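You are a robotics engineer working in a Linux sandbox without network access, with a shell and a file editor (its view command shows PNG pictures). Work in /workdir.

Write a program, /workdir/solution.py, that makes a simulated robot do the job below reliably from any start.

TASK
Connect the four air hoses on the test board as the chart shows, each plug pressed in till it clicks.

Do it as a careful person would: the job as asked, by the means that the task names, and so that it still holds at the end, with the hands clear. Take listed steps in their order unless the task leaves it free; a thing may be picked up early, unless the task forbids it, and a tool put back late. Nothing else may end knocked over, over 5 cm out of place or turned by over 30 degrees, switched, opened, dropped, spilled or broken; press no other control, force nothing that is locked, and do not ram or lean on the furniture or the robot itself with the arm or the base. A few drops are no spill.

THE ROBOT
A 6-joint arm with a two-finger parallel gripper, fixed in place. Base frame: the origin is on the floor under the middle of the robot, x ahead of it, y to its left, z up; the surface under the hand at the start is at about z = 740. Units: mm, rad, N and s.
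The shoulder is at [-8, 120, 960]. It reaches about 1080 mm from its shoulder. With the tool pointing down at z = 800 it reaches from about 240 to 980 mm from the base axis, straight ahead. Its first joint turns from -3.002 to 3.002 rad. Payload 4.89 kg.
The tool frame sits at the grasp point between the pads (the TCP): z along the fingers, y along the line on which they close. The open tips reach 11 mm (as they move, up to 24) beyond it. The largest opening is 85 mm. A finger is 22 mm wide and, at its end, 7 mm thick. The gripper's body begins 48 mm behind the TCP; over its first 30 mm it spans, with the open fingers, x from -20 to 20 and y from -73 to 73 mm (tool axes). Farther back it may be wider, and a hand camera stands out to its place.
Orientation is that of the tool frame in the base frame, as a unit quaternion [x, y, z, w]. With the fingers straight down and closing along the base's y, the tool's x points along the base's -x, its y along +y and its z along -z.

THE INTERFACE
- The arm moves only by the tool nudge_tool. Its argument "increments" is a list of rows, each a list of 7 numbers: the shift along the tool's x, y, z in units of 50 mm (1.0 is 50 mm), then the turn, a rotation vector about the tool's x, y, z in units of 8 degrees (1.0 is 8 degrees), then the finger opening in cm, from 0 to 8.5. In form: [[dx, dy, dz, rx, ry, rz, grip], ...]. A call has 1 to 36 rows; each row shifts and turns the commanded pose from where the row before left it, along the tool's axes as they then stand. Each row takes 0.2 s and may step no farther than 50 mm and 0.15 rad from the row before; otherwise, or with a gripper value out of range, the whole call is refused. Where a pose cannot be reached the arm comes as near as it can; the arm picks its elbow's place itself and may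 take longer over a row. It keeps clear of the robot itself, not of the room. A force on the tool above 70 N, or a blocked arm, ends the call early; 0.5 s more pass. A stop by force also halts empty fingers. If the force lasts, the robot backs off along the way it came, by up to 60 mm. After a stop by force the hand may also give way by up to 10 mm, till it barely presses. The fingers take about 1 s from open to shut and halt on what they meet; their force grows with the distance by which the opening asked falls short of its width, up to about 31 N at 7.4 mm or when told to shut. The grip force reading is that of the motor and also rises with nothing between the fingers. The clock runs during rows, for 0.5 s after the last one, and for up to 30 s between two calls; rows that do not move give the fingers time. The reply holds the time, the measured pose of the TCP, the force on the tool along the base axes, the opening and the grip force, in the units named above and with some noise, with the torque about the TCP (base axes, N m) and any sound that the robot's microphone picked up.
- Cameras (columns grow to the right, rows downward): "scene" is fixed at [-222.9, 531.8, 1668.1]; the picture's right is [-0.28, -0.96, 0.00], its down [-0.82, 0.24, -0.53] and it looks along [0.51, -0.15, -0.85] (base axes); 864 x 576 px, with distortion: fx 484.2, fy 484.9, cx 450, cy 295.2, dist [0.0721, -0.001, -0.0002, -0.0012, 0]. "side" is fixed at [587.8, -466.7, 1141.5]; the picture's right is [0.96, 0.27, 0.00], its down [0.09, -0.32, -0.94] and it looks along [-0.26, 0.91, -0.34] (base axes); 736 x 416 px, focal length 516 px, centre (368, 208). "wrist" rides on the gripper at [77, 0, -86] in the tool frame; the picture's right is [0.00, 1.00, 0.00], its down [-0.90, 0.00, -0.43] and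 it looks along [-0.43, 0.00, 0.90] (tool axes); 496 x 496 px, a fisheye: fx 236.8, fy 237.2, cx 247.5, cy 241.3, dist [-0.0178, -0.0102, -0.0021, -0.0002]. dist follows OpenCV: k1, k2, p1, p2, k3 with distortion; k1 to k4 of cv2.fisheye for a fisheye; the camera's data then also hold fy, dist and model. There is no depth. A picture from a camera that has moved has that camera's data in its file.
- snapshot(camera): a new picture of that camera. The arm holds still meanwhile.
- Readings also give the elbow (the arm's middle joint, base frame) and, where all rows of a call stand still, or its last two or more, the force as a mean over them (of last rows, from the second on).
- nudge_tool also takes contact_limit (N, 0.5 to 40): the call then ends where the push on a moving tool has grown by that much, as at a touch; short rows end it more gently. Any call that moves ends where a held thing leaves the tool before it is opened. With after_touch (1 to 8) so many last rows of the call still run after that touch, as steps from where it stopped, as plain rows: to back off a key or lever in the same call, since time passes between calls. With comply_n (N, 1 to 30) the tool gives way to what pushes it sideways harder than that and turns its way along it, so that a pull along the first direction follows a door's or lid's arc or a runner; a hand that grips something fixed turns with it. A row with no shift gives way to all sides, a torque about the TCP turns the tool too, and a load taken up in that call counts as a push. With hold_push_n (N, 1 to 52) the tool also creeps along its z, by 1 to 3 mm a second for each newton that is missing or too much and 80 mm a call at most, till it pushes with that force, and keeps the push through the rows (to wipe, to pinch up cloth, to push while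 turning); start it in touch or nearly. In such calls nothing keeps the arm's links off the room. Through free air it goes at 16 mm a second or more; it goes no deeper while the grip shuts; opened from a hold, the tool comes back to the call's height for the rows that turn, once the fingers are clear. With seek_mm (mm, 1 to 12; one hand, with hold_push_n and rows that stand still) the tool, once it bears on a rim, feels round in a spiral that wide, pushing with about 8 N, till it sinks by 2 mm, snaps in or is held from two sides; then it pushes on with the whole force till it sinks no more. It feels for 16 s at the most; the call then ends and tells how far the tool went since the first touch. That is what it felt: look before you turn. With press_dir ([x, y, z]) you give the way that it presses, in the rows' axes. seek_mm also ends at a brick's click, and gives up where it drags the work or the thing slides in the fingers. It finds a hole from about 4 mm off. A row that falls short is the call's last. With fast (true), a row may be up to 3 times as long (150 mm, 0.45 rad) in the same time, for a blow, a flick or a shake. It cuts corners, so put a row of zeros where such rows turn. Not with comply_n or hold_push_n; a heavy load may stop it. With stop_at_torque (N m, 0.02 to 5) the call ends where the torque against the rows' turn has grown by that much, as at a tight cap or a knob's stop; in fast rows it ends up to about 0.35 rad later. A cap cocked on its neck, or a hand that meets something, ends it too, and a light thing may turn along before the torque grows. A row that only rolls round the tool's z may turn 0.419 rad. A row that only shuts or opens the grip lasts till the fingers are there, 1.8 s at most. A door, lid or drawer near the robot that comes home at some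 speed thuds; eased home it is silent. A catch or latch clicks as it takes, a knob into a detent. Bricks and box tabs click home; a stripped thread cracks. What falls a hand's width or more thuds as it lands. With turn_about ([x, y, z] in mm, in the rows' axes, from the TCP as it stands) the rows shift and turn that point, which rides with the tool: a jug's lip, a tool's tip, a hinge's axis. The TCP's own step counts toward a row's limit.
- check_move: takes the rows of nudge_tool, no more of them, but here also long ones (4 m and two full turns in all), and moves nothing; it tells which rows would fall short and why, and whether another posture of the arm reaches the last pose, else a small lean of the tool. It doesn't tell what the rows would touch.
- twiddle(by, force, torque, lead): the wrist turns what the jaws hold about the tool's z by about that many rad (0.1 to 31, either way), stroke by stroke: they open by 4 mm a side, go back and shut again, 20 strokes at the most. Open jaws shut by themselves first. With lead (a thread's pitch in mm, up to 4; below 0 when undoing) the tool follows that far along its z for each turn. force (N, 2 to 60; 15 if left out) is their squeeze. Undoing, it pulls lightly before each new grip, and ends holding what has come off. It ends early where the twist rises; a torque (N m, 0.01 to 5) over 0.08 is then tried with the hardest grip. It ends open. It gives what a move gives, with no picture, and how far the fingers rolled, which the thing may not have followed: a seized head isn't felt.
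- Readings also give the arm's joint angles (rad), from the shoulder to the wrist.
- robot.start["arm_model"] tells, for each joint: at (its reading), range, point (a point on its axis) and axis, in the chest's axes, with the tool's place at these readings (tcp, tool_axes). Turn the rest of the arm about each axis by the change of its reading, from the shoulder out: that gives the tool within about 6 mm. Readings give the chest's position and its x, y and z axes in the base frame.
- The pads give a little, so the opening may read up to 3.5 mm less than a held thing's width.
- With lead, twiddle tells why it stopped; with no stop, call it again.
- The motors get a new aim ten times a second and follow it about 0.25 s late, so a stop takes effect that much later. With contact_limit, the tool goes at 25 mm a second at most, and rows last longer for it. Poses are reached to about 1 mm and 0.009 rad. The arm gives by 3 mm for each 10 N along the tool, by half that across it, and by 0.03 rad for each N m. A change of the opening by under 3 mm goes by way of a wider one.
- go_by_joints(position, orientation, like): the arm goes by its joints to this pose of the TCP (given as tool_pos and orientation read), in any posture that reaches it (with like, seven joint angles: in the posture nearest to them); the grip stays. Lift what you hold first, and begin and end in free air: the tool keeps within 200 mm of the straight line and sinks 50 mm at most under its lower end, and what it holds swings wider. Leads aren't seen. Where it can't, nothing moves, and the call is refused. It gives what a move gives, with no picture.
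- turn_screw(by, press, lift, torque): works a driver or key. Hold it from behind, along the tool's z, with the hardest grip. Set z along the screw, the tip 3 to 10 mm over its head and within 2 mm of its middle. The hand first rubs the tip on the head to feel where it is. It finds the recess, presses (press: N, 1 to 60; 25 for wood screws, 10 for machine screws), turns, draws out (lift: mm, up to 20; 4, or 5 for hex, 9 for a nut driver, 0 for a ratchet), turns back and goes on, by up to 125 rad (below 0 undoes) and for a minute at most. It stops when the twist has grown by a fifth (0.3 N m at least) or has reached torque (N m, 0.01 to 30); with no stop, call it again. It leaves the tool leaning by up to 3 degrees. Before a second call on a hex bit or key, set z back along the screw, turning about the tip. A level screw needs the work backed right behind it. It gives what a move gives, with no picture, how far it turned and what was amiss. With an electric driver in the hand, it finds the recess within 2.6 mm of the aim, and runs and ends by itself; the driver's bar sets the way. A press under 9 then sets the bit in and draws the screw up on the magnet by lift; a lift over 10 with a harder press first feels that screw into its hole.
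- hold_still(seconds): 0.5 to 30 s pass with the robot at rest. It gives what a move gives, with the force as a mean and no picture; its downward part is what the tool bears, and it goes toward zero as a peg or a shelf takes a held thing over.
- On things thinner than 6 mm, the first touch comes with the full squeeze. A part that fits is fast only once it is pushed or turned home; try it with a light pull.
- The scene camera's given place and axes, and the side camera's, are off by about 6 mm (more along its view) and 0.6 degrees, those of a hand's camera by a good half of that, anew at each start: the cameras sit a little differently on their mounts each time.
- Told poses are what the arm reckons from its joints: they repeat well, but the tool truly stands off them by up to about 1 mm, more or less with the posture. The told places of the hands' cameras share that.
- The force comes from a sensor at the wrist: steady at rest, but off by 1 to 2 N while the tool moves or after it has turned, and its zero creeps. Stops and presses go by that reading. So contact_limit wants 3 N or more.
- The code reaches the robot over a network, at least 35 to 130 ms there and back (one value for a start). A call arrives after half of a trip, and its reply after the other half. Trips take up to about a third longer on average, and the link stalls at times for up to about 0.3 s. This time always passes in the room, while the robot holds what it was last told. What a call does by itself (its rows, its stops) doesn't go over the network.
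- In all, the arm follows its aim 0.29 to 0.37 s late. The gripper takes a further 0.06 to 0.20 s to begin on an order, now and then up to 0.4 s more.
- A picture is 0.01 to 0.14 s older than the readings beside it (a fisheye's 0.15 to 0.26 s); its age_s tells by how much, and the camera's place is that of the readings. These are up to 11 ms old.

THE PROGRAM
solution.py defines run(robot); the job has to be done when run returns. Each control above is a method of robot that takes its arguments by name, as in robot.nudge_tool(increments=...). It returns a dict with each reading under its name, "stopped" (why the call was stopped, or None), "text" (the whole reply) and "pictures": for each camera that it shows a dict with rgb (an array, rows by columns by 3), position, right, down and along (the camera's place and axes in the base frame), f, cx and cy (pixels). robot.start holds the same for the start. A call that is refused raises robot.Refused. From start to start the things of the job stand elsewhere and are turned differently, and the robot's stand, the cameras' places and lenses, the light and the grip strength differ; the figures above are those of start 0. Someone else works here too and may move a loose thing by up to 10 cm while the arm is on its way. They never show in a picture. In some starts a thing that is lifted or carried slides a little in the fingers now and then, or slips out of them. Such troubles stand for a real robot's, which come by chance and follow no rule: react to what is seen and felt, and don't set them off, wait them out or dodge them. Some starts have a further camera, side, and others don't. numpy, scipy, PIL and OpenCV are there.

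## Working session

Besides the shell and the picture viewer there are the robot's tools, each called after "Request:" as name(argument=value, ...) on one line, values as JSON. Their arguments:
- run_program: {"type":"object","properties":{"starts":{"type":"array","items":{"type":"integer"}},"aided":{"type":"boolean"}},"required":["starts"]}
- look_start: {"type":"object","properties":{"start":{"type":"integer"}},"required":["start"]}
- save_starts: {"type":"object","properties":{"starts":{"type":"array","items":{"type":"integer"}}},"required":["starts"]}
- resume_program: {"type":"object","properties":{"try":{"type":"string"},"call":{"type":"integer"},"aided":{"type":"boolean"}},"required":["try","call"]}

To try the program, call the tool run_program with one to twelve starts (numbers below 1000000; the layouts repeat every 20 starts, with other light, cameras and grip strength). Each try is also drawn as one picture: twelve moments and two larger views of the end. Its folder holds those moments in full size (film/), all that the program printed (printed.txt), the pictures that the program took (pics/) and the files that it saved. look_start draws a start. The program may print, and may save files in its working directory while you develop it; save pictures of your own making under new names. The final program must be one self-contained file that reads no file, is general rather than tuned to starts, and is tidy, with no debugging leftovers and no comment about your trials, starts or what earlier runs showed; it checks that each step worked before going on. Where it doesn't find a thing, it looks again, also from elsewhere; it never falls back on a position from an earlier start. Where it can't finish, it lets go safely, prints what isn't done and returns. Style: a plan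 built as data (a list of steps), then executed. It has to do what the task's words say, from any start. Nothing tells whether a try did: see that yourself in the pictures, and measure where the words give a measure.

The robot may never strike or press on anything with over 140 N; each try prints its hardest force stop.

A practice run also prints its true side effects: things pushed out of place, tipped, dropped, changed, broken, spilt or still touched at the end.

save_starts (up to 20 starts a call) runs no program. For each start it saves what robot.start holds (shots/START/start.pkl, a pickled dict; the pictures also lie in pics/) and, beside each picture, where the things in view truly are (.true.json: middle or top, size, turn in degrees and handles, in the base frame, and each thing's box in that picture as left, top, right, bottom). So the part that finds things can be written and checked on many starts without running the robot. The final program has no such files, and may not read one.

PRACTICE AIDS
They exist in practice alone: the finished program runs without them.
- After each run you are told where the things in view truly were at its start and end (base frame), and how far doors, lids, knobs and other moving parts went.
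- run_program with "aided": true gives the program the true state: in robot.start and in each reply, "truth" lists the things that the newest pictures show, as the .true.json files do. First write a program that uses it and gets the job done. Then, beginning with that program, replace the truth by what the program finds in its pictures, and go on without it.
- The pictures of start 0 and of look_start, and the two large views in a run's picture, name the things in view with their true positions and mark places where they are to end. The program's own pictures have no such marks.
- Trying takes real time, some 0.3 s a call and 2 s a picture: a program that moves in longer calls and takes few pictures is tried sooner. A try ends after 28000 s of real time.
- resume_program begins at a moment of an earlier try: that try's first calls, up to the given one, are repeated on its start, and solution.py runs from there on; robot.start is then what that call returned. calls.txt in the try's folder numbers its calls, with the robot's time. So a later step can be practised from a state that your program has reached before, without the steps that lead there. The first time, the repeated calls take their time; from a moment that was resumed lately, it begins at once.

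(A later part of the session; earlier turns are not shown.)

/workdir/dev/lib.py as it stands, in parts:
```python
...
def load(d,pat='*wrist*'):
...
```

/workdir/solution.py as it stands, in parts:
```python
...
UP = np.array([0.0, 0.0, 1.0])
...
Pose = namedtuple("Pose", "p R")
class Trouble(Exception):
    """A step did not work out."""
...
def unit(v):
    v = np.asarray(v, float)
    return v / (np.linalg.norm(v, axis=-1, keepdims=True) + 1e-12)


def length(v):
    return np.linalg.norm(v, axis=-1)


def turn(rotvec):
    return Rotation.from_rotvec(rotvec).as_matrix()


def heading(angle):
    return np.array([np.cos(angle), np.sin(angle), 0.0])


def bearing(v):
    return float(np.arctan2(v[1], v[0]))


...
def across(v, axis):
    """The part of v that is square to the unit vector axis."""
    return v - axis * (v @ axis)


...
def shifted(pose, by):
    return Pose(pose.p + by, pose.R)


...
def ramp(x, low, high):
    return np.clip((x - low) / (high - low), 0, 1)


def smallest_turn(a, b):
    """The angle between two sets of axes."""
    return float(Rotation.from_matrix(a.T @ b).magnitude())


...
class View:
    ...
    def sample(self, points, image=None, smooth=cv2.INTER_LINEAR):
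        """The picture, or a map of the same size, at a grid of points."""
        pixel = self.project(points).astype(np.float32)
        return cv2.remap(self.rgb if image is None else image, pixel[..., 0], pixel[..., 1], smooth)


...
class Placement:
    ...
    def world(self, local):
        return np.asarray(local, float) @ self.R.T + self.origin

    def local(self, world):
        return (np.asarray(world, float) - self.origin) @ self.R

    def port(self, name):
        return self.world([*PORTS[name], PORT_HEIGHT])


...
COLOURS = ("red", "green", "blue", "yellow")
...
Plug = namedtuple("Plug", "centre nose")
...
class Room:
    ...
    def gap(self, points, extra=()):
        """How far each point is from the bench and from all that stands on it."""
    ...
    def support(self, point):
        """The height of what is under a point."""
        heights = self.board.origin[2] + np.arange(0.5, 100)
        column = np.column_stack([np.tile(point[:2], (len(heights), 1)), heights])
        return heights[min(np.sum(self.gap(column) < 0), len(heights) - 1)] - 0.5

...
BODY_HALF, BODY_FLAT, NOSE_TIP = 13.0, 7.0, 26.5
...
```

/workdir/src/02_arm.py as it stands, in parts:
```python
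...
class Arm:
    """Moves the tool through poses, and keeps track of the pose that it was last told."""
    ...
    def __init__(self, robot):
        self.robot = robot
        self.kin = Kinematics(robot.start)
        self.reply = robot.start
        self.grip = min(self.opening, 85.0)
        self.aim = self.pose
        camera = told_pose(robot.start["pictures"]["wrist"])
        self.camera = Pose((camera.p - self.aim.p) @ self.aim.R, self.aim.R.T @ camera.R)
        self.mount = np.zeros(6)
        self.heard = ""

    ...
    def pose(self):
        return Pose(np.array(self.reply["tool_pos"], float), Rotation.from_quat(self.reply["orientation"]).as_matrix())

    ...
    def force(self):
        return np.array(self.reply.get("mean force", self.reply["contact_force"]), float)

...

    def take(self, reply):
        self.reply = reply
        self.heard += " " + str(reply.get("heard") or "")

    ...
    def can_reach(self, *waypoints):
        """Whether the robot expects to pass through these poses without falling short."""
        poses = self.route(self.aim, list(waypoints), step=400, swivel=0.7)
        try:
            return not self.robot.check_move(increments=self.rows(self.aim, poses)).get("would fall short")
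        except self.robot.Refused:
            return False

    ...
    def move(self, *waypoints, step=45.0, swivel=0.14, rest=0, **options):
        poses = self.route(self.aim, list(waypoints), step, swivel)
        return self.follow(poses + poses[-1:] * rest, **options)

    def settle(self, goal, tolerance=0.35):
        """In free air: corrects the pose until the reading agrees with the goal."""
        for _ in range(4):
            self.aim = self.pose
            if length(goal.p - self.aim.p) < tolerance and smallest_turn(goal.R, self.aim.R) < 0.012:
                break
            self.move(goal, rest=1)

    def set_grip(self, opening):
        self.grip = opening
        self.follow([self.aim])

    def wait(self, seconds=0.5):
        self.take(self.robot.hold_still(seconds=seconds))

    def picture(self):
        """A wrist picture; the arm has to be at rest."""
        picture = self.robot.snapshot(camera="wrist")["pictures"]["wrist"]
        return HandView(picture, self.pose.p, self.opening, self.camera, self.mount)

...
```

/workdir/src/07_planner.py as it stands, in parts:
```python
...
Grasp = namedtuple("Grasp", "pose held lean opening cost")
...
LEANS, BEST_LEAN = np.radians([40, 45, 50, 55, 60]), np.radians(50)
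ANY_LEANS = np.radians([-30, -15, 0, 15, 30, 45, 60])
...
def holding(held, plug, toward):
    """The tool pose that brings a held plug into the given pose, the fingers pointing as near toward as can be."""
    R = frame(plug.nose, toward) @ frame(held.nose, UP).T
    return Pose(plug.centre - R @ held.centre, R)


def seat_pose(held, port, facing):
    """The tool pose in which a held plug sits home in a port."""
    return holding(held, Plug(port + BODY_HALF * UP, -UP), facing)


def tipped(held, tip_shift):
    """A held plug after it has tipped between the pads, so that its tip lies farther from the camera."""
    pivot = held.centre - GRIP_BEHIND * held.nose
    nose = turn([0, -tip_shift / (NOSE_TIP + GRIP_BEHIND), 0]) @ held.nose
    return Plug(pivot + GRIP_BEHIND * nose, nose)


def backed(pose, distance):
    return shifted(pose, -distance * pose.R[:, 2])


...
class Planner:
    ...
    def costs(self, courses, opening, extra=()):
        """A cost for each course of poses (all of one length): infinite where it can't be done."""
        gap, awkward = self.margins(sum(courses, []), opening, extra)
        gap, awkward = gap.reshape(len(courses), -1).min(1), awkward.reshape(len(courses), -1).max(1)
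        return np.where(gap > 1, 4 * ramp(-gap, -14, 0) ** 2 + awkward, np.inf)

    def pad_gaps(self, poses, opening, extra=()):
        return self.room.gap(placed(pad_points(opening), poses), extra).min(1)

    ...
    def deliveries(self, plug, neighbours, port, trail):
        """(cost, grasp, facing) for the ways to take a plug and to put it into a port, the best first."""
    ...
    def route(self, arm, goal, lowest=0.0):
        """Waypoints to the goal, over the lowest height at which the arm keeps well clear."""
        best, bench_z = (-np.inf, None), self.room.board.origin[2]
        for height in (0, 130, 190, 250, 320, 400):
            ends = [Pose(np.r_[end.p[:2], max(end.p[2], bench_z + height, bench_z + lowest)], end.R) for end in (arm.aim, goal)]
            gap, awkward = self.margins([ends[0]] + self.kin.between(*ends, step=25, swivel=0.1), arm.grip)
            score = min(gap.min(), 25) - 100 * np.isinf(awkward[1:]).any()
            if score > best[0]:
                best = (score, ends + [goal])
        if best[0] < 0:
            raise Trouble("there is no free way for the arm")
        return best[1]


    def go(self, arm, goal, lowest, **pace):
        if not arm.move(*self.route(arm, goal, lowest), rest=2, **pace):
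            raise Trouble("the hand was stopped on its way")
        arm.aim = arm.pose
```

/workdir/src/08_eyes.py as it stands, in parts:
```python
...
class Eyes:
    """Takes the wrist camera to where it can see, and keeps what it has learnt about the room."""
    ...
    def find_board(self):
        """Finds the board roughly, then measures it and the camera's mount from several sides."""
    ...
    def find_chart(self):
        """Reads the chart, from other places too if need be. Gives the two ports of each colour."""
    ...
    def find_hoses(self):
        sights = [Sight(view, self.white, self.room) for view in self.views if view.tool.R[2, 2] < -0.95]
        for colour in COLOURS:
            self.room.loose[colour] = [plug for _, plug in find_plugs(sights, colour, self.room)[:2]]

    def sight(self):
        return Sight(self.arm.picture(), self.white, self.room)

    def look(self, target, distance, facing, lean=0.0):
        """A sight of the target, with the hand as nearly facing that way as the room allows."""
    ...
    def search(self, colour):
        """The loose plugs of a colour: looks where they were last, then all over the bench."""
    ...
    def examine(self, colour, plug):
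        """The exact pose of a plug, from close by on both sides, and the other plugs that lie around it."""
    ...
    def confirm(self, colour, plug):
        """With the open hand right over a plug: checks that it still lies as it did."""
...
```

```bash
cd /workdir && python3 - <<'EOF'
p='src/07_planner.py'; s=open(p).read()
s=s.replace('''        return best[1]


    def go(''','''        return best[1]

    def resting_places(self, colour, held, source, tied, overview):
        """Poses in which a held plug may be laid down and be taken well again, the best first.

        The hose comes from the source; if it is tied there, the place has to be within its reach.
        """
        room, found = self.room, []
        ring = 38 * np.array([heading(angle) for angle in np.arange(12) * np.pi / 6])
        disc = np.array([ring * share for share in np.linspace(0, 1.2, 16)])
        others = np.max([overview.tint[other] * ~overview.decoy[other] for other in COLOURS if other != colour], 0)
        others = cv2.dilate(others.astype(np.float32), np.ones((7, 7)))
        for u, v in itertools.product(np.arange(-400, 401, 20), np.arange(-90, 141, 15)):
            spot = room.board.world([u, v, 0])
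            spot[2], away = room.support(spot), across(spot - source, UP)
            if np.abs(room.gap(spot + ring + 4 * UP) - 4).max() < 0.6 and 150 < length(away) < (300 if tied else 380):
                clutter = overview.view.sample(spot + disc, others).mean()
                found += [(12 * clutter + abs(length(away) - 240) / 100 + abs(yaw) + ramp(-v, 50, 110),
                           Plug(spot + BODY_FLAT * UP, turn(yaw * UP) @ unit(away))) for yaw in (0, 0.6, -0.6)]
        places = []
        for cost, plug in sorted(found, key=lambda entry: entry[0])[:24]:
            pose, grasps = holding(held, plug, -UP), self.grasps(plug, [BEST_LEAN], [])
            pose = shifted(pose, max(0.5, 1 - self.pad_gaps([pose], 16)[0]) * UP)
            cost += self.costs([[pose, shifted(pose, 50 * UP)]], 34)[0] + (grasps[0].cost if grasps else np.inf)
            if np.isfinite(cost):
                places.append((cost, pose, plug))
        return [place[1:] for place in sorted(places, key=lambda place: place[0])]

    def go(''')
open(p,'w').write(s)
EOF
cat > src/09_job.py <<'EOF'
# ---------------------------------------------------------------- handling plugs

CARRY_HEIGHT = 180.0
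HOSE_REACH = 320.0
PLUG_GRIP = (12.5, 17.6)
RIM_HEIGHT = 12.2
FEEL_FORCE, PRESS_FORCE = 7.0, 21.0
TIP_GUESSES = [(0, 0), (-3, 0), (3, 0), (-6, 0), (-9, 0), (6, 0), (0, 2.5), (0, -2.5)]


class Hand:
    """Takes plugs, presses them into ports and lays them down."""

    def __init__(self, arm, eyes):
        self.arm, self.eyes, self.room, self.planner = arm, eyes, eyes.room, eyes.planner
        self.colour = self.held = None

    def check_grip(self):
        if self.arm.opening < PLUG_GRIP[0]:
            raise Trouble(f"the {self.colour} plug is not between the fingers")

    def lower(self, goal):
        """Goes down to the goal or till something is in the way. Tells how far short it stays."""
        for _ in range(4):
            before = self.arm.pose.p
            if self.arm.move(goal, rest=1, contact_limit=8) or length(self.arm.pose.p - before) < 1.5:
                break
        return length(self.arm.pose.p - goal.p)

    def take(self, colour, plug, grasp):
        arm = self.arm
        arm.grip = grasp.opening
        self.planner.go(arm, shifted(grasp.pose, 35 * UP), TRAVEL_HEIGHT)
        arm.settle(shifted(grasp.pose, 16 * UP))
        self.eyes.confirm(colour, plug)
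        if self.lower(grasp.pose) > 3.2:
            raise Trouble(f"the fingers met something beside the {colour} plug")
        short = (grasp.pose.p - arm.pose.p) @ arm.pose.R * [1, 0, 1]
        arm.set_grip(0)
        if not PLUG_GRIP[0] < arm.opening < PLUG_GRIP[1]:
            arm.set_grip(grasp.opening)
            raise Trouble(f"the fingers did not close on the {colour} plug alone")
        self.colour, self.held = colour, Plug(grasp.held.centre + short, grasp.held.nose)
        arm.move(shifted(arm.aim, 60 * UP), step=15)
        self.check_grip()

    def carry(self, goal):
        try:
            self.planner.go(self.arm, goal, CARRY_HEIGHT, step=25, swivel=0.1)
        finally:
            self.check_grip()

    def press(self, seat, unloaded, limit):
        """Goes down by small steps, yielding sideways, till the plug snaps in or pushes back with the limit."""
        arm, touched = self.arm, False
        for _ in range(30):
            force, off = arm.force - unloaded, arm.pose.p - seat.p
            if force[2] > limit or "snap" in arm.heard or off[2] < -7:
                break
            touched = touched or length(force) > 2.5
            aside = 0.8 * arm.give(across(force, UP)) if touched else -0.7 * across(off, UP)
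            arm.move(shifted(arm.aim, aside - (2.0 if off[2] > RIM_HEIGHT + 2.5 else 1.3) * UP), rest=3)
            self.check_grip()
        return arm.pose.p[2] - seat.p[2]

    def ease(self, unloaded):
        """Takes the push off the plug."""
        self.arm.move(shifted(self.arm.aim, self.arm.give(self.arm.force - unloaded - 3 * UP)), rest=3)

    def insert(self, port, facing):
        """Feels for the port's mouth with the plug's tip and presses the plug in till it clicks."""
        arm, place = self.arm, self.room.board.port(port)
        self.carry(shifted(seat_pose(self.held, place, facing), 34 * UP))
        self.held = held_plug(self.eyes.sight(), self.colour, self.held)
        for ahead, beside in TIP_GUESSES:
            seat = seat_pose(tipped(self.held, ahead), place + beside * np.cross(UP, facing), facing)
            arm.settle(shifted(seat, (RIM_HEIGHT + 6) * UP))
            arm.wait()
            unloaded, arm.heard = arm.force, ""
            if self.press(seat, unloaded, FEEL_FORCE) < RIM_HEIGHT - 3.5:
                self.press(seat, unloaded, PRESS_FORCE)
            self.ease(unloaded)
            if "snap" in arm.heard:
                self.room.seated[port] = self.colour
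                self.let_go(28, 35)
                return
            arm.move(shifted(arm.aim, (seat.p[2] + RIM_HEIGHT + 6 - arm.pose.p[2]) * UP), step=4, rest=1)
            self.check_grip()
        raise Trouble(f"the {self.colour} plug did not click into {port}")

    def let_go(self, opening, back):
        arm = self.arm
        arm.set_grip(opening)
        self.colour = self.held = None
        arm.aim = arm.pose
        arm.move(backed(arm.aim, back), shifted(backed(arm.aim, back), 110 * UP), step=20, rest=1)

    def lay_down(self):
        """Lays the held plug on a free spot, in a way that suits the next grasp."""
        room, colour, here = self.room, self.colour, self.arm.pose.p
        tied = [room.board.port(port) for port, seated in room.seated.items() if seated == colour]
        source = (tied + [plug.centre for plug in room.loose[colour]] + [room.board.origin])[0]
        for pose, plug in self.planner.resting_places(colour, self.held, source, bool(tied), self.eyes.overview):
            if self.arm.can_reach(shifted(pose, CARRY_HEIGHT * UP), pose):
                self.planner.go(self.arm, shifted(pose, 25 * UP), CARRY_HEIGHT, step=25, swivel=0.1)
                break
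        else:
            plug = Plug(np.r_[here[:2], room.support(here) + BODY_FLAT], -UP)
            pose = shifted(self.arm.pose, plug.centre - here)
        self.lower(pose)
        room.loose[colour] = room.loose[colour][:1 - len(tied)] + [plug]
        self.let_go(30, 0)

    def get_clear(self):
        """After a trouble: lays down whatever is held and rises."""
        arm = self.arm
        arm.aim = arm.pose
        arm.move(Pose(np.r_[arm.aim.p[:2], max(arm.aim.p[2], self.room.board.origin[2] + 130)], arm.aim.R), step=15, rest=1)
        if self.held and arm.opening > 2:
            self.lay_down()
        elif self.held:
            self.room.loose[self.colour] = [Plug(arm.pose.p, -UP)]
            self.let_go(30, 0)


# ---------------------------------------------------------------- the job

Step = namedtuple("Step", "action args")
TRIES = 6


class Job:
    def __init__(self, robot):
        self.arm = Arm(robot)
        self.eyes = Eyes(self.arm)
        self.hand = self.room = self.planner = None
        self.ports, self.failed_grasps = {}, []

    def survey(self):
        self.eyes.find_board()
        self.ports = self.eyes.find_chart()
        self.eyes.find_hoses()
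        self.room, self.planner, self.hand = self.eyes.room, self.eyes.planner, Hand(self.arm, self.eyes)

    def connections(self):
        """The steps that are left. Hoses that lie near their ports go first, so that the others are drawn over them."""
        def distance(colour, port):
            return min([length(plug.centre - self.room.board.port(port)) for plug in self.room.loose[colour]] or [900])

        steps = []
        for colour in sorted(COLOURS, key=lambda colour: min(distance(colour, port) for port in self.ports[colour])):
            ports = self.ports[colour]
            if distance(colour, ports[0]) > HOSE_REACH + 40:
                ports = sorted(ports, key=lambda port: distance(colour, port))
            steps += [Step(self.connect, (colour, port)) for port in ports if port not in self.room.seated]
        return steps

    def ways(self, colour, port, plug, neighbours):
        """(cost, grasp, facing) for bringing this plug into the port; grasps that have failed come last."""
        room = self.room
        ends = [room.board.port(seat) for seat, seated in room.seated.items() if seated == colour]
        ends += [other.centre for other in room.loose[colour] if length(other.centre - plug.centre) > 15]
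        trail = across((ends + [plug.centre])[0] - room.board.port(port), UP)
        ways = self.planner.deliveries(plug, neighbours, room.board.port(port), trail)
        return sorted(((cost + self.grudge(grasp), grasp, facing) for cost, grasp, facing in ways), key=lambda way: way[0])

    def grudge(self, grasp):
        return sum(3 + 4 * (smallest_turn(grasp.pose.R, pose.R) < 0.12)
                   for pose in self.failed_grasps if length(pose.p - grasp.pose.p) < 20)

    def take(self, colour, plug, grasp):
        self.failed_grasps.append(grasp.pose)
        self.hand.take(colour, plug, grasp)
        self.failed_grasps.clear()
        self.room.loose[colour] = [other for other in self.room.loose[colour] if length(other.centre - plug.centre) > 15]

    def connect(self, colour, port):
        """Brings a loose plug of this colour into the port; one that lies badly is first laid elsewhere."""
        room, place = self.room, self.room.board.port(port)

        def effort(plug):
            known = [other for plugs in room.loose.values() for other in plugs if other is not plug]
            return min([way[0] for way in self.ways(colour, port, plug, known)] + [20]) + length(plug.centre - place) / 100

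        for _ in range(3):
            plug, neighbours = self.eyes.examine(colour, min(self.eyes.search(colour), key=effort))
            for cost, grasp, facing in self.ways(colour, port, plug, neighbours)[:8]:
                seat = seat_pose(grasp.held, place, facing)
                if cost < 11 and self.arm.can_reach(shifted(grasp.pose, 150 * UP), grasp.pose, shifted(seat, 100 * UP), seat):
                    self.take(colour, plug, grasp)
                    self.hand.insert(port, facing)
                    room.loose[colour] = [Plug(place + unit(other.centre - place) * min(length(other.centre - place), HOSE_REACH),
                                               other.nose) for other in room.loose[colour]]
                    return
            self.move_aside(colour, plug, neighbours)
        raise Trouble(f"the {colour} plug cannot be taken well")

    def move_aside(self, colour, plug, neighbours):
        grasps = self.planner.grasps(plug, ANY_LEANS, neighbours)
        for grasp in sorted(grasps, key=lambda grasp: grasp.cost + self.grudge(grasp) + abs(grasp.lean))[:8]:
            if self.arm.can_reach(shifted(grasp.pose, 150 * UP), grasp.pose):
                self.take(colour, plug, grasp)
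                self.hand.lay_down()
                return
        raise Trouble(f"the fingers cannot get at the {colour} plug")

    def inspect(self):
        """Looks at every plug that was pressed in."""
        self.heights = self.eyes.inspect(list(self.room.seated))

    def withdraw(self):
        self.eyes.look(self.room.board.world([0, 20, 0]), 420, self.room.board.v)

    def execute(self, plan):
        for step in plan:
            for _ in range(TRIES):
                try:
                    step.action(*step.args)
                    break
                except Trouble as trouble:
                    print(f"{step.action.__name__} {' '.join(step.args)}: {trouble}")
                    if self.hand:
                        self.hand.get_clear()


def run(robot):
    job = Job(robot)
    job.execute([Step(job.survey, ())])
    job.execute(job.connections() + [Step(job.inspect, ()), Step(job.withdraw, ())])
    print("Not done:", [step.args for step in job.connections()])
EOF
python3 - <<'EOF'
p='/workdir/src/02_arm.py'; s=open(p).read()
s=s.replace('''    def take(self, reply):''','''    def give(self, force):
        """How far the arm gives way to a force on the tool."""
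        along = self.aim.R[:, 2]
        return 0.15 * (force + along * (force @ along))

    def take(self, reply):''')
open(p,'w').write(s)
EOF
cat > dev/log.py <<'EOF'


# ---- development logging
import pickle, time, functools, traceback
np.set_printoptions(precision=1,suppress=True,linewidth=220)
class G: job=None; robot=None; f=None; stack=[]
def LOG(*a):
    if G.f is None: G.f=open('log.txt','w')
    print('[%d t%.0f]'%(G.robot.calls,G.robot.last['clock']),*a,file=G.f,flush=True)
def loc(p):
    b=G.job.eyes.board
    return b.local(p) if b is not None else np.asarray(p)
def show(x):
    b=G.job.eyes.board
    if isinstance(x,Plug):
        if length(x.centre)<100: return 'Held(%s lean %.1f skew %.1f)'%(x.centre,np.degrees(np.arctan2(x.nose[2],x.nose[0])),np.degrees(x.nose[1]))
        return 'Plug(%s %d° p%.1f)'%(loc(x.centre),np.degrees(bearing(x.nose@b.R)),np.degrees(np.arcsin(np.clip(x.nose[2],-1,1))))
    if isinstance(x,Grasp): return 'Grasp(lean %d open %d cost %.1f head %d)'%(round(np.degrees(x.lean)),x.opening,x.cost,np.degrees(bearing(x.pose.R[:,0]@b.R)))
    if isinstance(x,Pose): return 'Pose(%s)'%loc(x.p)
    if isinstance(x,np.ndarray) and x.shape==(3,) and abs(length(x)-1)<1e-3: return '%d°'%np.degrees(bearing(x@b.R))
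    if isinstance(x,(list,tuple)): return '['+', '.join(show(y) for y in x[:4])+']'
    if isinstance(x,dict): return '{'+', '.join('%s:%s'%(k,show(v)) for k,v in x.items())+'}'
    if isinstance(x,(float,np.floating)): return '%.1f'%x
    if isinstance(x,(Sight,Step)): return type(x).__name__
    return str(x)
def truth(c=None):
    return ' '.join('%s%s y%d t%d'%(t['name'][0],loc(t['centre']).round().astype(int),(t['yaw']-45+180)%360-180,t['tilt']) for t in G.robot.truth or [] if t['name'].endswith(' plug') and t['name'].split()[0] in COLOURS and (c is None or t['name'].startswith(c)))
class Logged:
    def __init__(s, robot):
        s._r=robot; s.start=robot.start; s.Refused=robot.Refused; s.n=0; s.last=robot.start; s.calls=0; s.truth=None
    def __getattr__(s, name):
        f=getattr(s._r,name)
        def call(**kw):
            rep=f(**kw); s.calls+=1
            if name=='snapshot':
                s.n+=1; cam=kw['camera']; tag=kw.get('tag') or next((t for t in G.stack[::-1] if t not in ('look','press','carry','lower')),'x')
                pickle.dump(dict(pic=dict(rep['pictures'][cam]),p=np.array(s.last['tool_pos']),R=Rotation.from_quat(s.last['orientation']).as_matrix(),opening=s.last['opening'],truth=rep.get('truth'),call=s.calls,tag=tag,seated=dict(G.job.room.seated) if G.job.room else {}),open(f's{s.calls:04d}_{cam}_{tag}.pkl','wb'))
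                s.truth=rep.get('truth')
            elif name=='check_move':
                if rep.get('would fall short'): LOG('    check',rep['text'][:160].replace('\n',' '))
            else:
                s.last=rep
                if rep['stopped'] or rep.get('heard') or np.abs(rep['contact_force']).max()>25: LOG('    !',G.stack[-1],(rep['stopped'] or '')[:60],rep.get('heard') or '',loc(rep['tool_pos']),rep['contact_force'],rep['opening'])
                if G.stack and G.stack[-1]=='press':
                    F=np.array(rep.get('mean force',rep['contact_force']))-G.zero; G.trace+=' %.1f:%.0f/%.0f'%(rep['tool_pos'][2]-G.seat.p[2],F[2],length(F[:2]))
            return rep
        return call
def trace(cls,name,before=False,after=None,quiet=False):
    f=getattr(cls,name)
    @functools.wraps(f)
    def g(self,*a,**k):
        G.stack.append(name)
        if name=='press': G.seat,G.zero,G.trace=a[0],a[1],''
        if before: LOG(' '*len(G.stack)+name,*[show(x) for x in a])
        try:
            r=f(self,*a,**k)
            if not quiet: LOG(' '*len(G.stack)+name,'->',show(r),after(self,*a) if after else '')
            return r
        except Trouble as e:
            LOG(' '*len(G.stack)+name,'TROUBLE',e,truth())
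            if not getattr(e,'shot',0):
                e.shot=1
                for cam in ('wrist','scene'): G.stack.append('trouble'); G.robot.snapshot(camera=cam); G.stack.pop()
                LOG('   truth',truth())
            raise
        finally: G.stack.pop()
    setattr(cls,name,g)
def cal(self,*a):
    e=G.job.eyes; pickle.dump((e.board.values,G.job.arm.mount,tuple(G.job.arm.camera),e.white,e.room.chart.values),open('cal.pkl','wb'))
    return '%s chart %s %s'%(e.board.values,loc(e.room.chart.origin),show(e.room.loose))
def scene(self,*a):
    G.robot.snapshot(camera='scene'); return truth()
trace(Job,'survey',after=cal); trace(Job,'connect',True,scene); trace(Job,'move_aside',True); trace(Job,'inspect',after=lambda s:scene(s)); trace(Job,'withdraw',quiet=True)
trace(Eyes,'search',after=lambda s,c:truth(c)); trace(Eyes,'examine',after=lambda s,c,p:truth(c)); trace(Eyes,'confirm',quiet=True); trace(Eyes,'inspect'); trace(Eyes,'look',quiet=True)
trace(Hand,'take',True,lambda s,*a:'%s open %.1f'%(show(s.held),s.arm.opening)); trace(Hand,'insert',True,quiet=True); trace(Hand,'carry',after=lambda s,g:'F %s open %.1f'%(s.arm.force,s.arm.opening))
trace(Hand,'press',after=lambda s,seat,*a:'%s | off %s open %.1f'%(G.trace,(s.arm.pose.p-seat.p)[:2],s.arm.opening)); trace(Hand,'lower'); trace(Hand,'lay_down',after=lambda s:show(s.room.loose)); trace(Hand,'get_clear',quiet=True)
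_held_plug=held_plug
def held_plug(sight,colour,held):
    r=_held_plug(sight,colour,held); d=r.centre-held.centre
    LOG('    held: axial %.1f side %.1f skew %.1f'%(d@held.nose,d[1],np.degrees(r.nose[1])),'expect',loc(sight.view.tool.p+sight.view.tool.R@(r.centre+3*r.nose)),truth(colour)); return r
_init=Job.__init__
def init(self,robot):
    G.robot=Logged(robot); G.job=self; _init(self,G.robot)
Job.__init__=init
EOF
cat > build.sh <<'EOF'
#!/bin/sh
cd /workdir
if [ "$1" = final ]; then cat src/0*.py > solution.py; else cat src/0*.py dev/log.py $1 > solution.py; fi
python3 -c "import ast;ast.parse(open('/workdir/solution.py').read())" && wc -l solution.py
EOF
chmod +x build.sh; ./build.sh; python3 -m pyflakes solution.py 2>&1 | head; python3 - <<'EOF'
import pickle
x=pickle.load(open('/workdir/runs/009_start0/s014_wrist_hover.pkl','rb')); print([t for t in x['truth'] if 'green' in t['name']])
EOF
```

```text
1416 solution.py
python3.13: No module named pyflakes
[{'name': 'green air hose', 'centre': [529.0, 304.0, 788.0], 'corners': [[489.0, 161.0, 747.0], [489.0, 161.0, 747.0], [575.0, 343.0, 783.0], [479.0, 401.0, 845.0]], 'top_z': 870.0}, {'name': 'green plug', 'centre': [479.0, 402.0, 823.0], 'size': [16.0, 14.0, 47.0], 'yaw': -168.0, 'tilt': 2, 'foot_top_z': [799.0, 846.0]}, {'name': 'green plug', 'centre': [482.0, 140.0, 747.0], 'size': [16.0, 14.0, 47.0], 'yaw': -17.0, 'tilt': 90, 'foot_top_z': [736.0, 757.0]}]
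```

Request:
run_program(starts=[0,1,5,12], aided=true)

```text
start 0: the program crashed; ended at 254 s after 138 calls; force stops 0; side effects: none; picture: runs/011_start0/film.png
truly, at the start (base frame, mm): blue air hose middle [681.0, 184.0, 743.0]; blue plug middle [571.0, 129.0, 747.0], turned -49.0 degrees; blue plug middle [610.0, 83.0, 747.0], turned -49.0 degrees; yellow air hose middle [109.0, 581.0, 743.0]; yellow plug middle [22.0, 494.0, 747.0], turned -31.0 degrees; yellow plug middle [73.0, 463.0, 747.0], turned -31.0 degrees; red air hose middle [3.0, 692.0, 743.0]; red plug middle [-59.0, 585.0, 747.0], turned -16.0 degrees; red plug middle [-1.0, 569.0, 747.0], turned -16.0 degrees; green air hose middle [527.0, 168.0, 743.0]; green plug middle [422.0, 104.0, 747.0], turned -45.0 degrees; green plug middle [464.0, 62.0, 747.0], turned -45.0 degrees; hose chart middle [541.0, 622.0, 873.0], turned -53.0 degrees
truly, at the end (base frame, mm): blue air hose middle [681.0, 184.0, 743.0]; blue plug middle [571.0, 129.0, 747.0], turned -49.0 degrees; blue plug middle [610.0, 83.0, 747.0], turned -49.0 degrees; yellow air hose middle [109.0, 581.0, 743.0]; yellow plug middle [22.0, 494.0, 747.0], turned -31.0 degrees; yellow plug middle [73.0, 463.0, 747.0], turned -31.0 degrees; red air hose middle [3.0, 692.0, 743.0]; red plug middle [-59.0, 585.0, 747.0], turned -16.0 degrees; red plug middle [-1.0, 569.0, 747.0], turned -16.0 degrees; green air hose middle [527.0, 168.0, 743.0]; green plug middle [422.0, 104.0, 747.0], turned -45.0 degrees; green plug middle [464.0, 62.0, 747.0], turned -45.0 degrees
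survey : the board is not to be seen
survey : the board is not to be seen
survey : the board is not to be seen
survey : the board is not to be seen
survey : the board is not to be seen
survey : the board is not to be seen
Traceback (most recent call last):
  File "solution.py", line 1331, in run
    job.execute(job.connections() + [Step(job.inspect, ()), Step(job.withdraw, ())])
                ~~~~~~~~~~~~~~~^^
  File "solution.py", line 1253, in connections
    for colour in sorted(COLOURS, key=lambda colour: min(distance(colour, port) for port in self.ports[colour])):
                  ~~~~~~^^^^^^^^^^^^^^^^^^^^^^^^^^^^^^^^^^^^^^^^^^^^^^^^^^^^^^^^^^^^^^^^^^^^^^^^^^^^^^^^^^^^^^^^
  File "solution.py", line 1253, in <lambda>
    for colour in sorted(COLOURS, key=lambda colour: min(distance(colour, port) for port in self.ports[colour])):
                                                                                            ~~~~~~~~~~^^^^^^^^
KeyError: 'red'

start 1: the program ran to its end; ended at 726 s after 350 calls; force stops 0; side effects: none; picture: runs/011_start1/film.png
truly, at the start (base frame, mm): blue air hose middle [587.0, 73.0, 743.0]; blue plug middle [518.0, -30.0, 747.0], turned -19.0 degrees; blue plug middle [575.0, -50.0, 747.0], turned -19.0 degrees; yellow air hose middle [152.0, 452.0, 743.0]; yellow plug middle [42.0, 395.0, 747.0], turned -48.0 degrees; yellow plug middle [82.0, 350.0, 747.0], turned -48.0 degrees; red air hose middle [89.0, 672.0, 743.0]; red plug middle [6.0, 581.0, 747.0], turned -28.0 degrees; red plug middle [59.0, 553.0, 747.0], turned -28.0 degrees; green air hose middle [488.0, 164.0, 750.0]; green plug middle [414.0, 67.0, 747.0], turned -22.0 degrees; green plug middle [470.0, 44.0, 747.0],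 turned -22.0 degrees; coil carton middle [-120.0, 771.0, 755.0], turned -50.0 degrees; seal tin middle [-194.0, 711.0, 750.0], turned -35.0 degrees; marked housing middle [-60.0, 845.0, 756.0], turned 39.0 degrees
truly, at the end (base frame, mm): blue air hose middle [308.0, 423.0, 904.0]; blue plug middle [261.0, 346.0, 804.0], turned -111.0 degrees; blue plug middle [372.0, 436.0, 803.0], turned 50.0 degrees; yellow air hose middle [246.0, 416.0, 822.0]; yellow plug middle [304.0, 304.0, 804.0], turned -29.0 degrees; yellow plug middle [306.0, 503.0, 803.0], turned 90.0 degrees; red air hose middle [451.0, 240.0, 811.0]; red plug middle [546.0, 264.0, 804.0], turned 79.0 degrees; red plug middle [346.0, 262.0, 804.0], turned 40.0 degrees; green air hose middle [488.0, 257.0, 816.0]; green plug middle [479.0, 330.0, 803.0], turned -150.0 degrees; green plug middle [389.0, 219.0, 804.0], turned 78.0 degrees; hose chart middle [505.0, 592.0, 873.0], turned -44.0 degrees
Not done: []

start 5: the program ran to its end; ended at 652 s after 351 calls; force stops 0; side effects: none; picture: runs/011_start5/film.png
truly, at the start (base frame, mm): blue air hose middle [713.0, 68.0, 743.0]; blue plug middle [617.0, -10.0, 747.0], turned -36.0 degrees; blue plug middle [665.0, -46.0, 747.0], turned -37.0 degrees; yellow air hose middle [257.0, 590.0, 745.0]; yellow plug middle [179.0, 496.0, 747.0], turned -24.0 degrees; yellow plug middle [233.0, 466.0, 747.0], turned -28.0 degrees; red air hose middle [219.0, 610.0, 743.0]; red plug middle [100.0, 586.0, 747.0], turned -65.0 degrees; red plug middle [121.0, 532.0, 747.0], turned -58.0 degrees; green air hose middle [731.0, 133.0, 744.0]; green plug middle [600.0, 117.0, 747.0], turned -72.0 degrees; green plug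 middle [640.0, 60.0, 747.0], turned -69.0 degrees
truly, at the end (base frame, mm): blue air hose middle [361.0, 438.0, 883.0]; blue plug middle [332.0, 347.0, 804.0], turned -109.0 degrees; blue plug middle [443.0, 437.0, 803.0], turned 111.0 degrees; yellow air hose middle [316.0, 417.0, 829.0]; yellow plug middle [375.0, 304.0, 803.0], turned -40.0 degrees; yellow plug middle [376.0, 503.0, 804.0], turned 69.0 degrees; red air hose middle [531.0, 292.0, 824.0]; red plug middle [617.0, 263.0, 804.0], turned 92.0 degrees; red plug middle [417.0, 262.0, 804.0], turned 40.0 degrees; green air hose middle [547.0, 249.0, 810.0]; green plug middle [549.0, 330.0, 804.0], turned -140.0 degrees; green plug middle [460.0, 219.0, 803.0], turned 61.0 degrees; hose chart middle [591.0, 620.0, 873.0], turned -39.0 degrees
Not done: []

start 12: the program ran to its end; ended at 781 s after 397 calls; force stops 0; side effects: none; picture: runs/011_start12/film.png
truly, at the start (base frame, mm): blue air hose middle [737.0, 216.0, 743.0]; blue plug middle [642.0, 136.0, 747.0], turned -36.0 degrees; blue plug middle [691.0, 101.0, 747.0], turned -36.0 degrees; yellow air hose middle [257.0, 654.0, 743.0]; yellow plug middle [148.0, 597.0, 747.0], turned -48.0 degrees; yellow plug middle [188.0, 552.0, 747.0], turned -48.0 degrees; red air hose middle [114.0, 643.0, 743.0]; red plug middle [18.0, 566.0, 747.0], turned -37.0 degrees; red plug middle [66.0, 530.0, 747.0], turned -37.0 degrees; green air hose middle [569.0, 196.0, 743.0]; green plug middle [450.0, 159.0, 747.0], turned -35.0 degrees; green plug middle [499.0, 125.0, 747.0], turned -35.0 degrees
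truly, at the end (base frame, mm): blue air hose middle [373.0, 501.0, 898.0]; blue plug middle [332.0, 417.0, 803.0], turned -109.0 degrees; blue plug middle [443.0, 507.0, 804.0], turned 75.0 degrees; yellow air hose middle [320.0, 492.0, 827.0]; yellow plug middle [375.0, 375.0, 804.0], turned -50.0 degrees; yellow plug middle [376.0, 574.0, 804.0], turned 60.0 degrees; red air hose middle [519.0, 385.0, 872.0]; red plug middle [617.0, 334.0, 804.0], turned -120.0 degrees; red plug middle [417.0, 332.0, 804.0], turned 40.0 degrees; green air hose middle [485.0, 331.0, 879.0]; green plug middle [460.0, 290.0, 803.0], turned -160.0 degrees; green plug middle [549.0, 401.0, 803.0], turned -171.0 degrees; hose chart middle [539.0, 646.0, 873.0], turned -47.0 degrees
connect red CLAMP SHUT: a pose is out of reach
Not done: []
```

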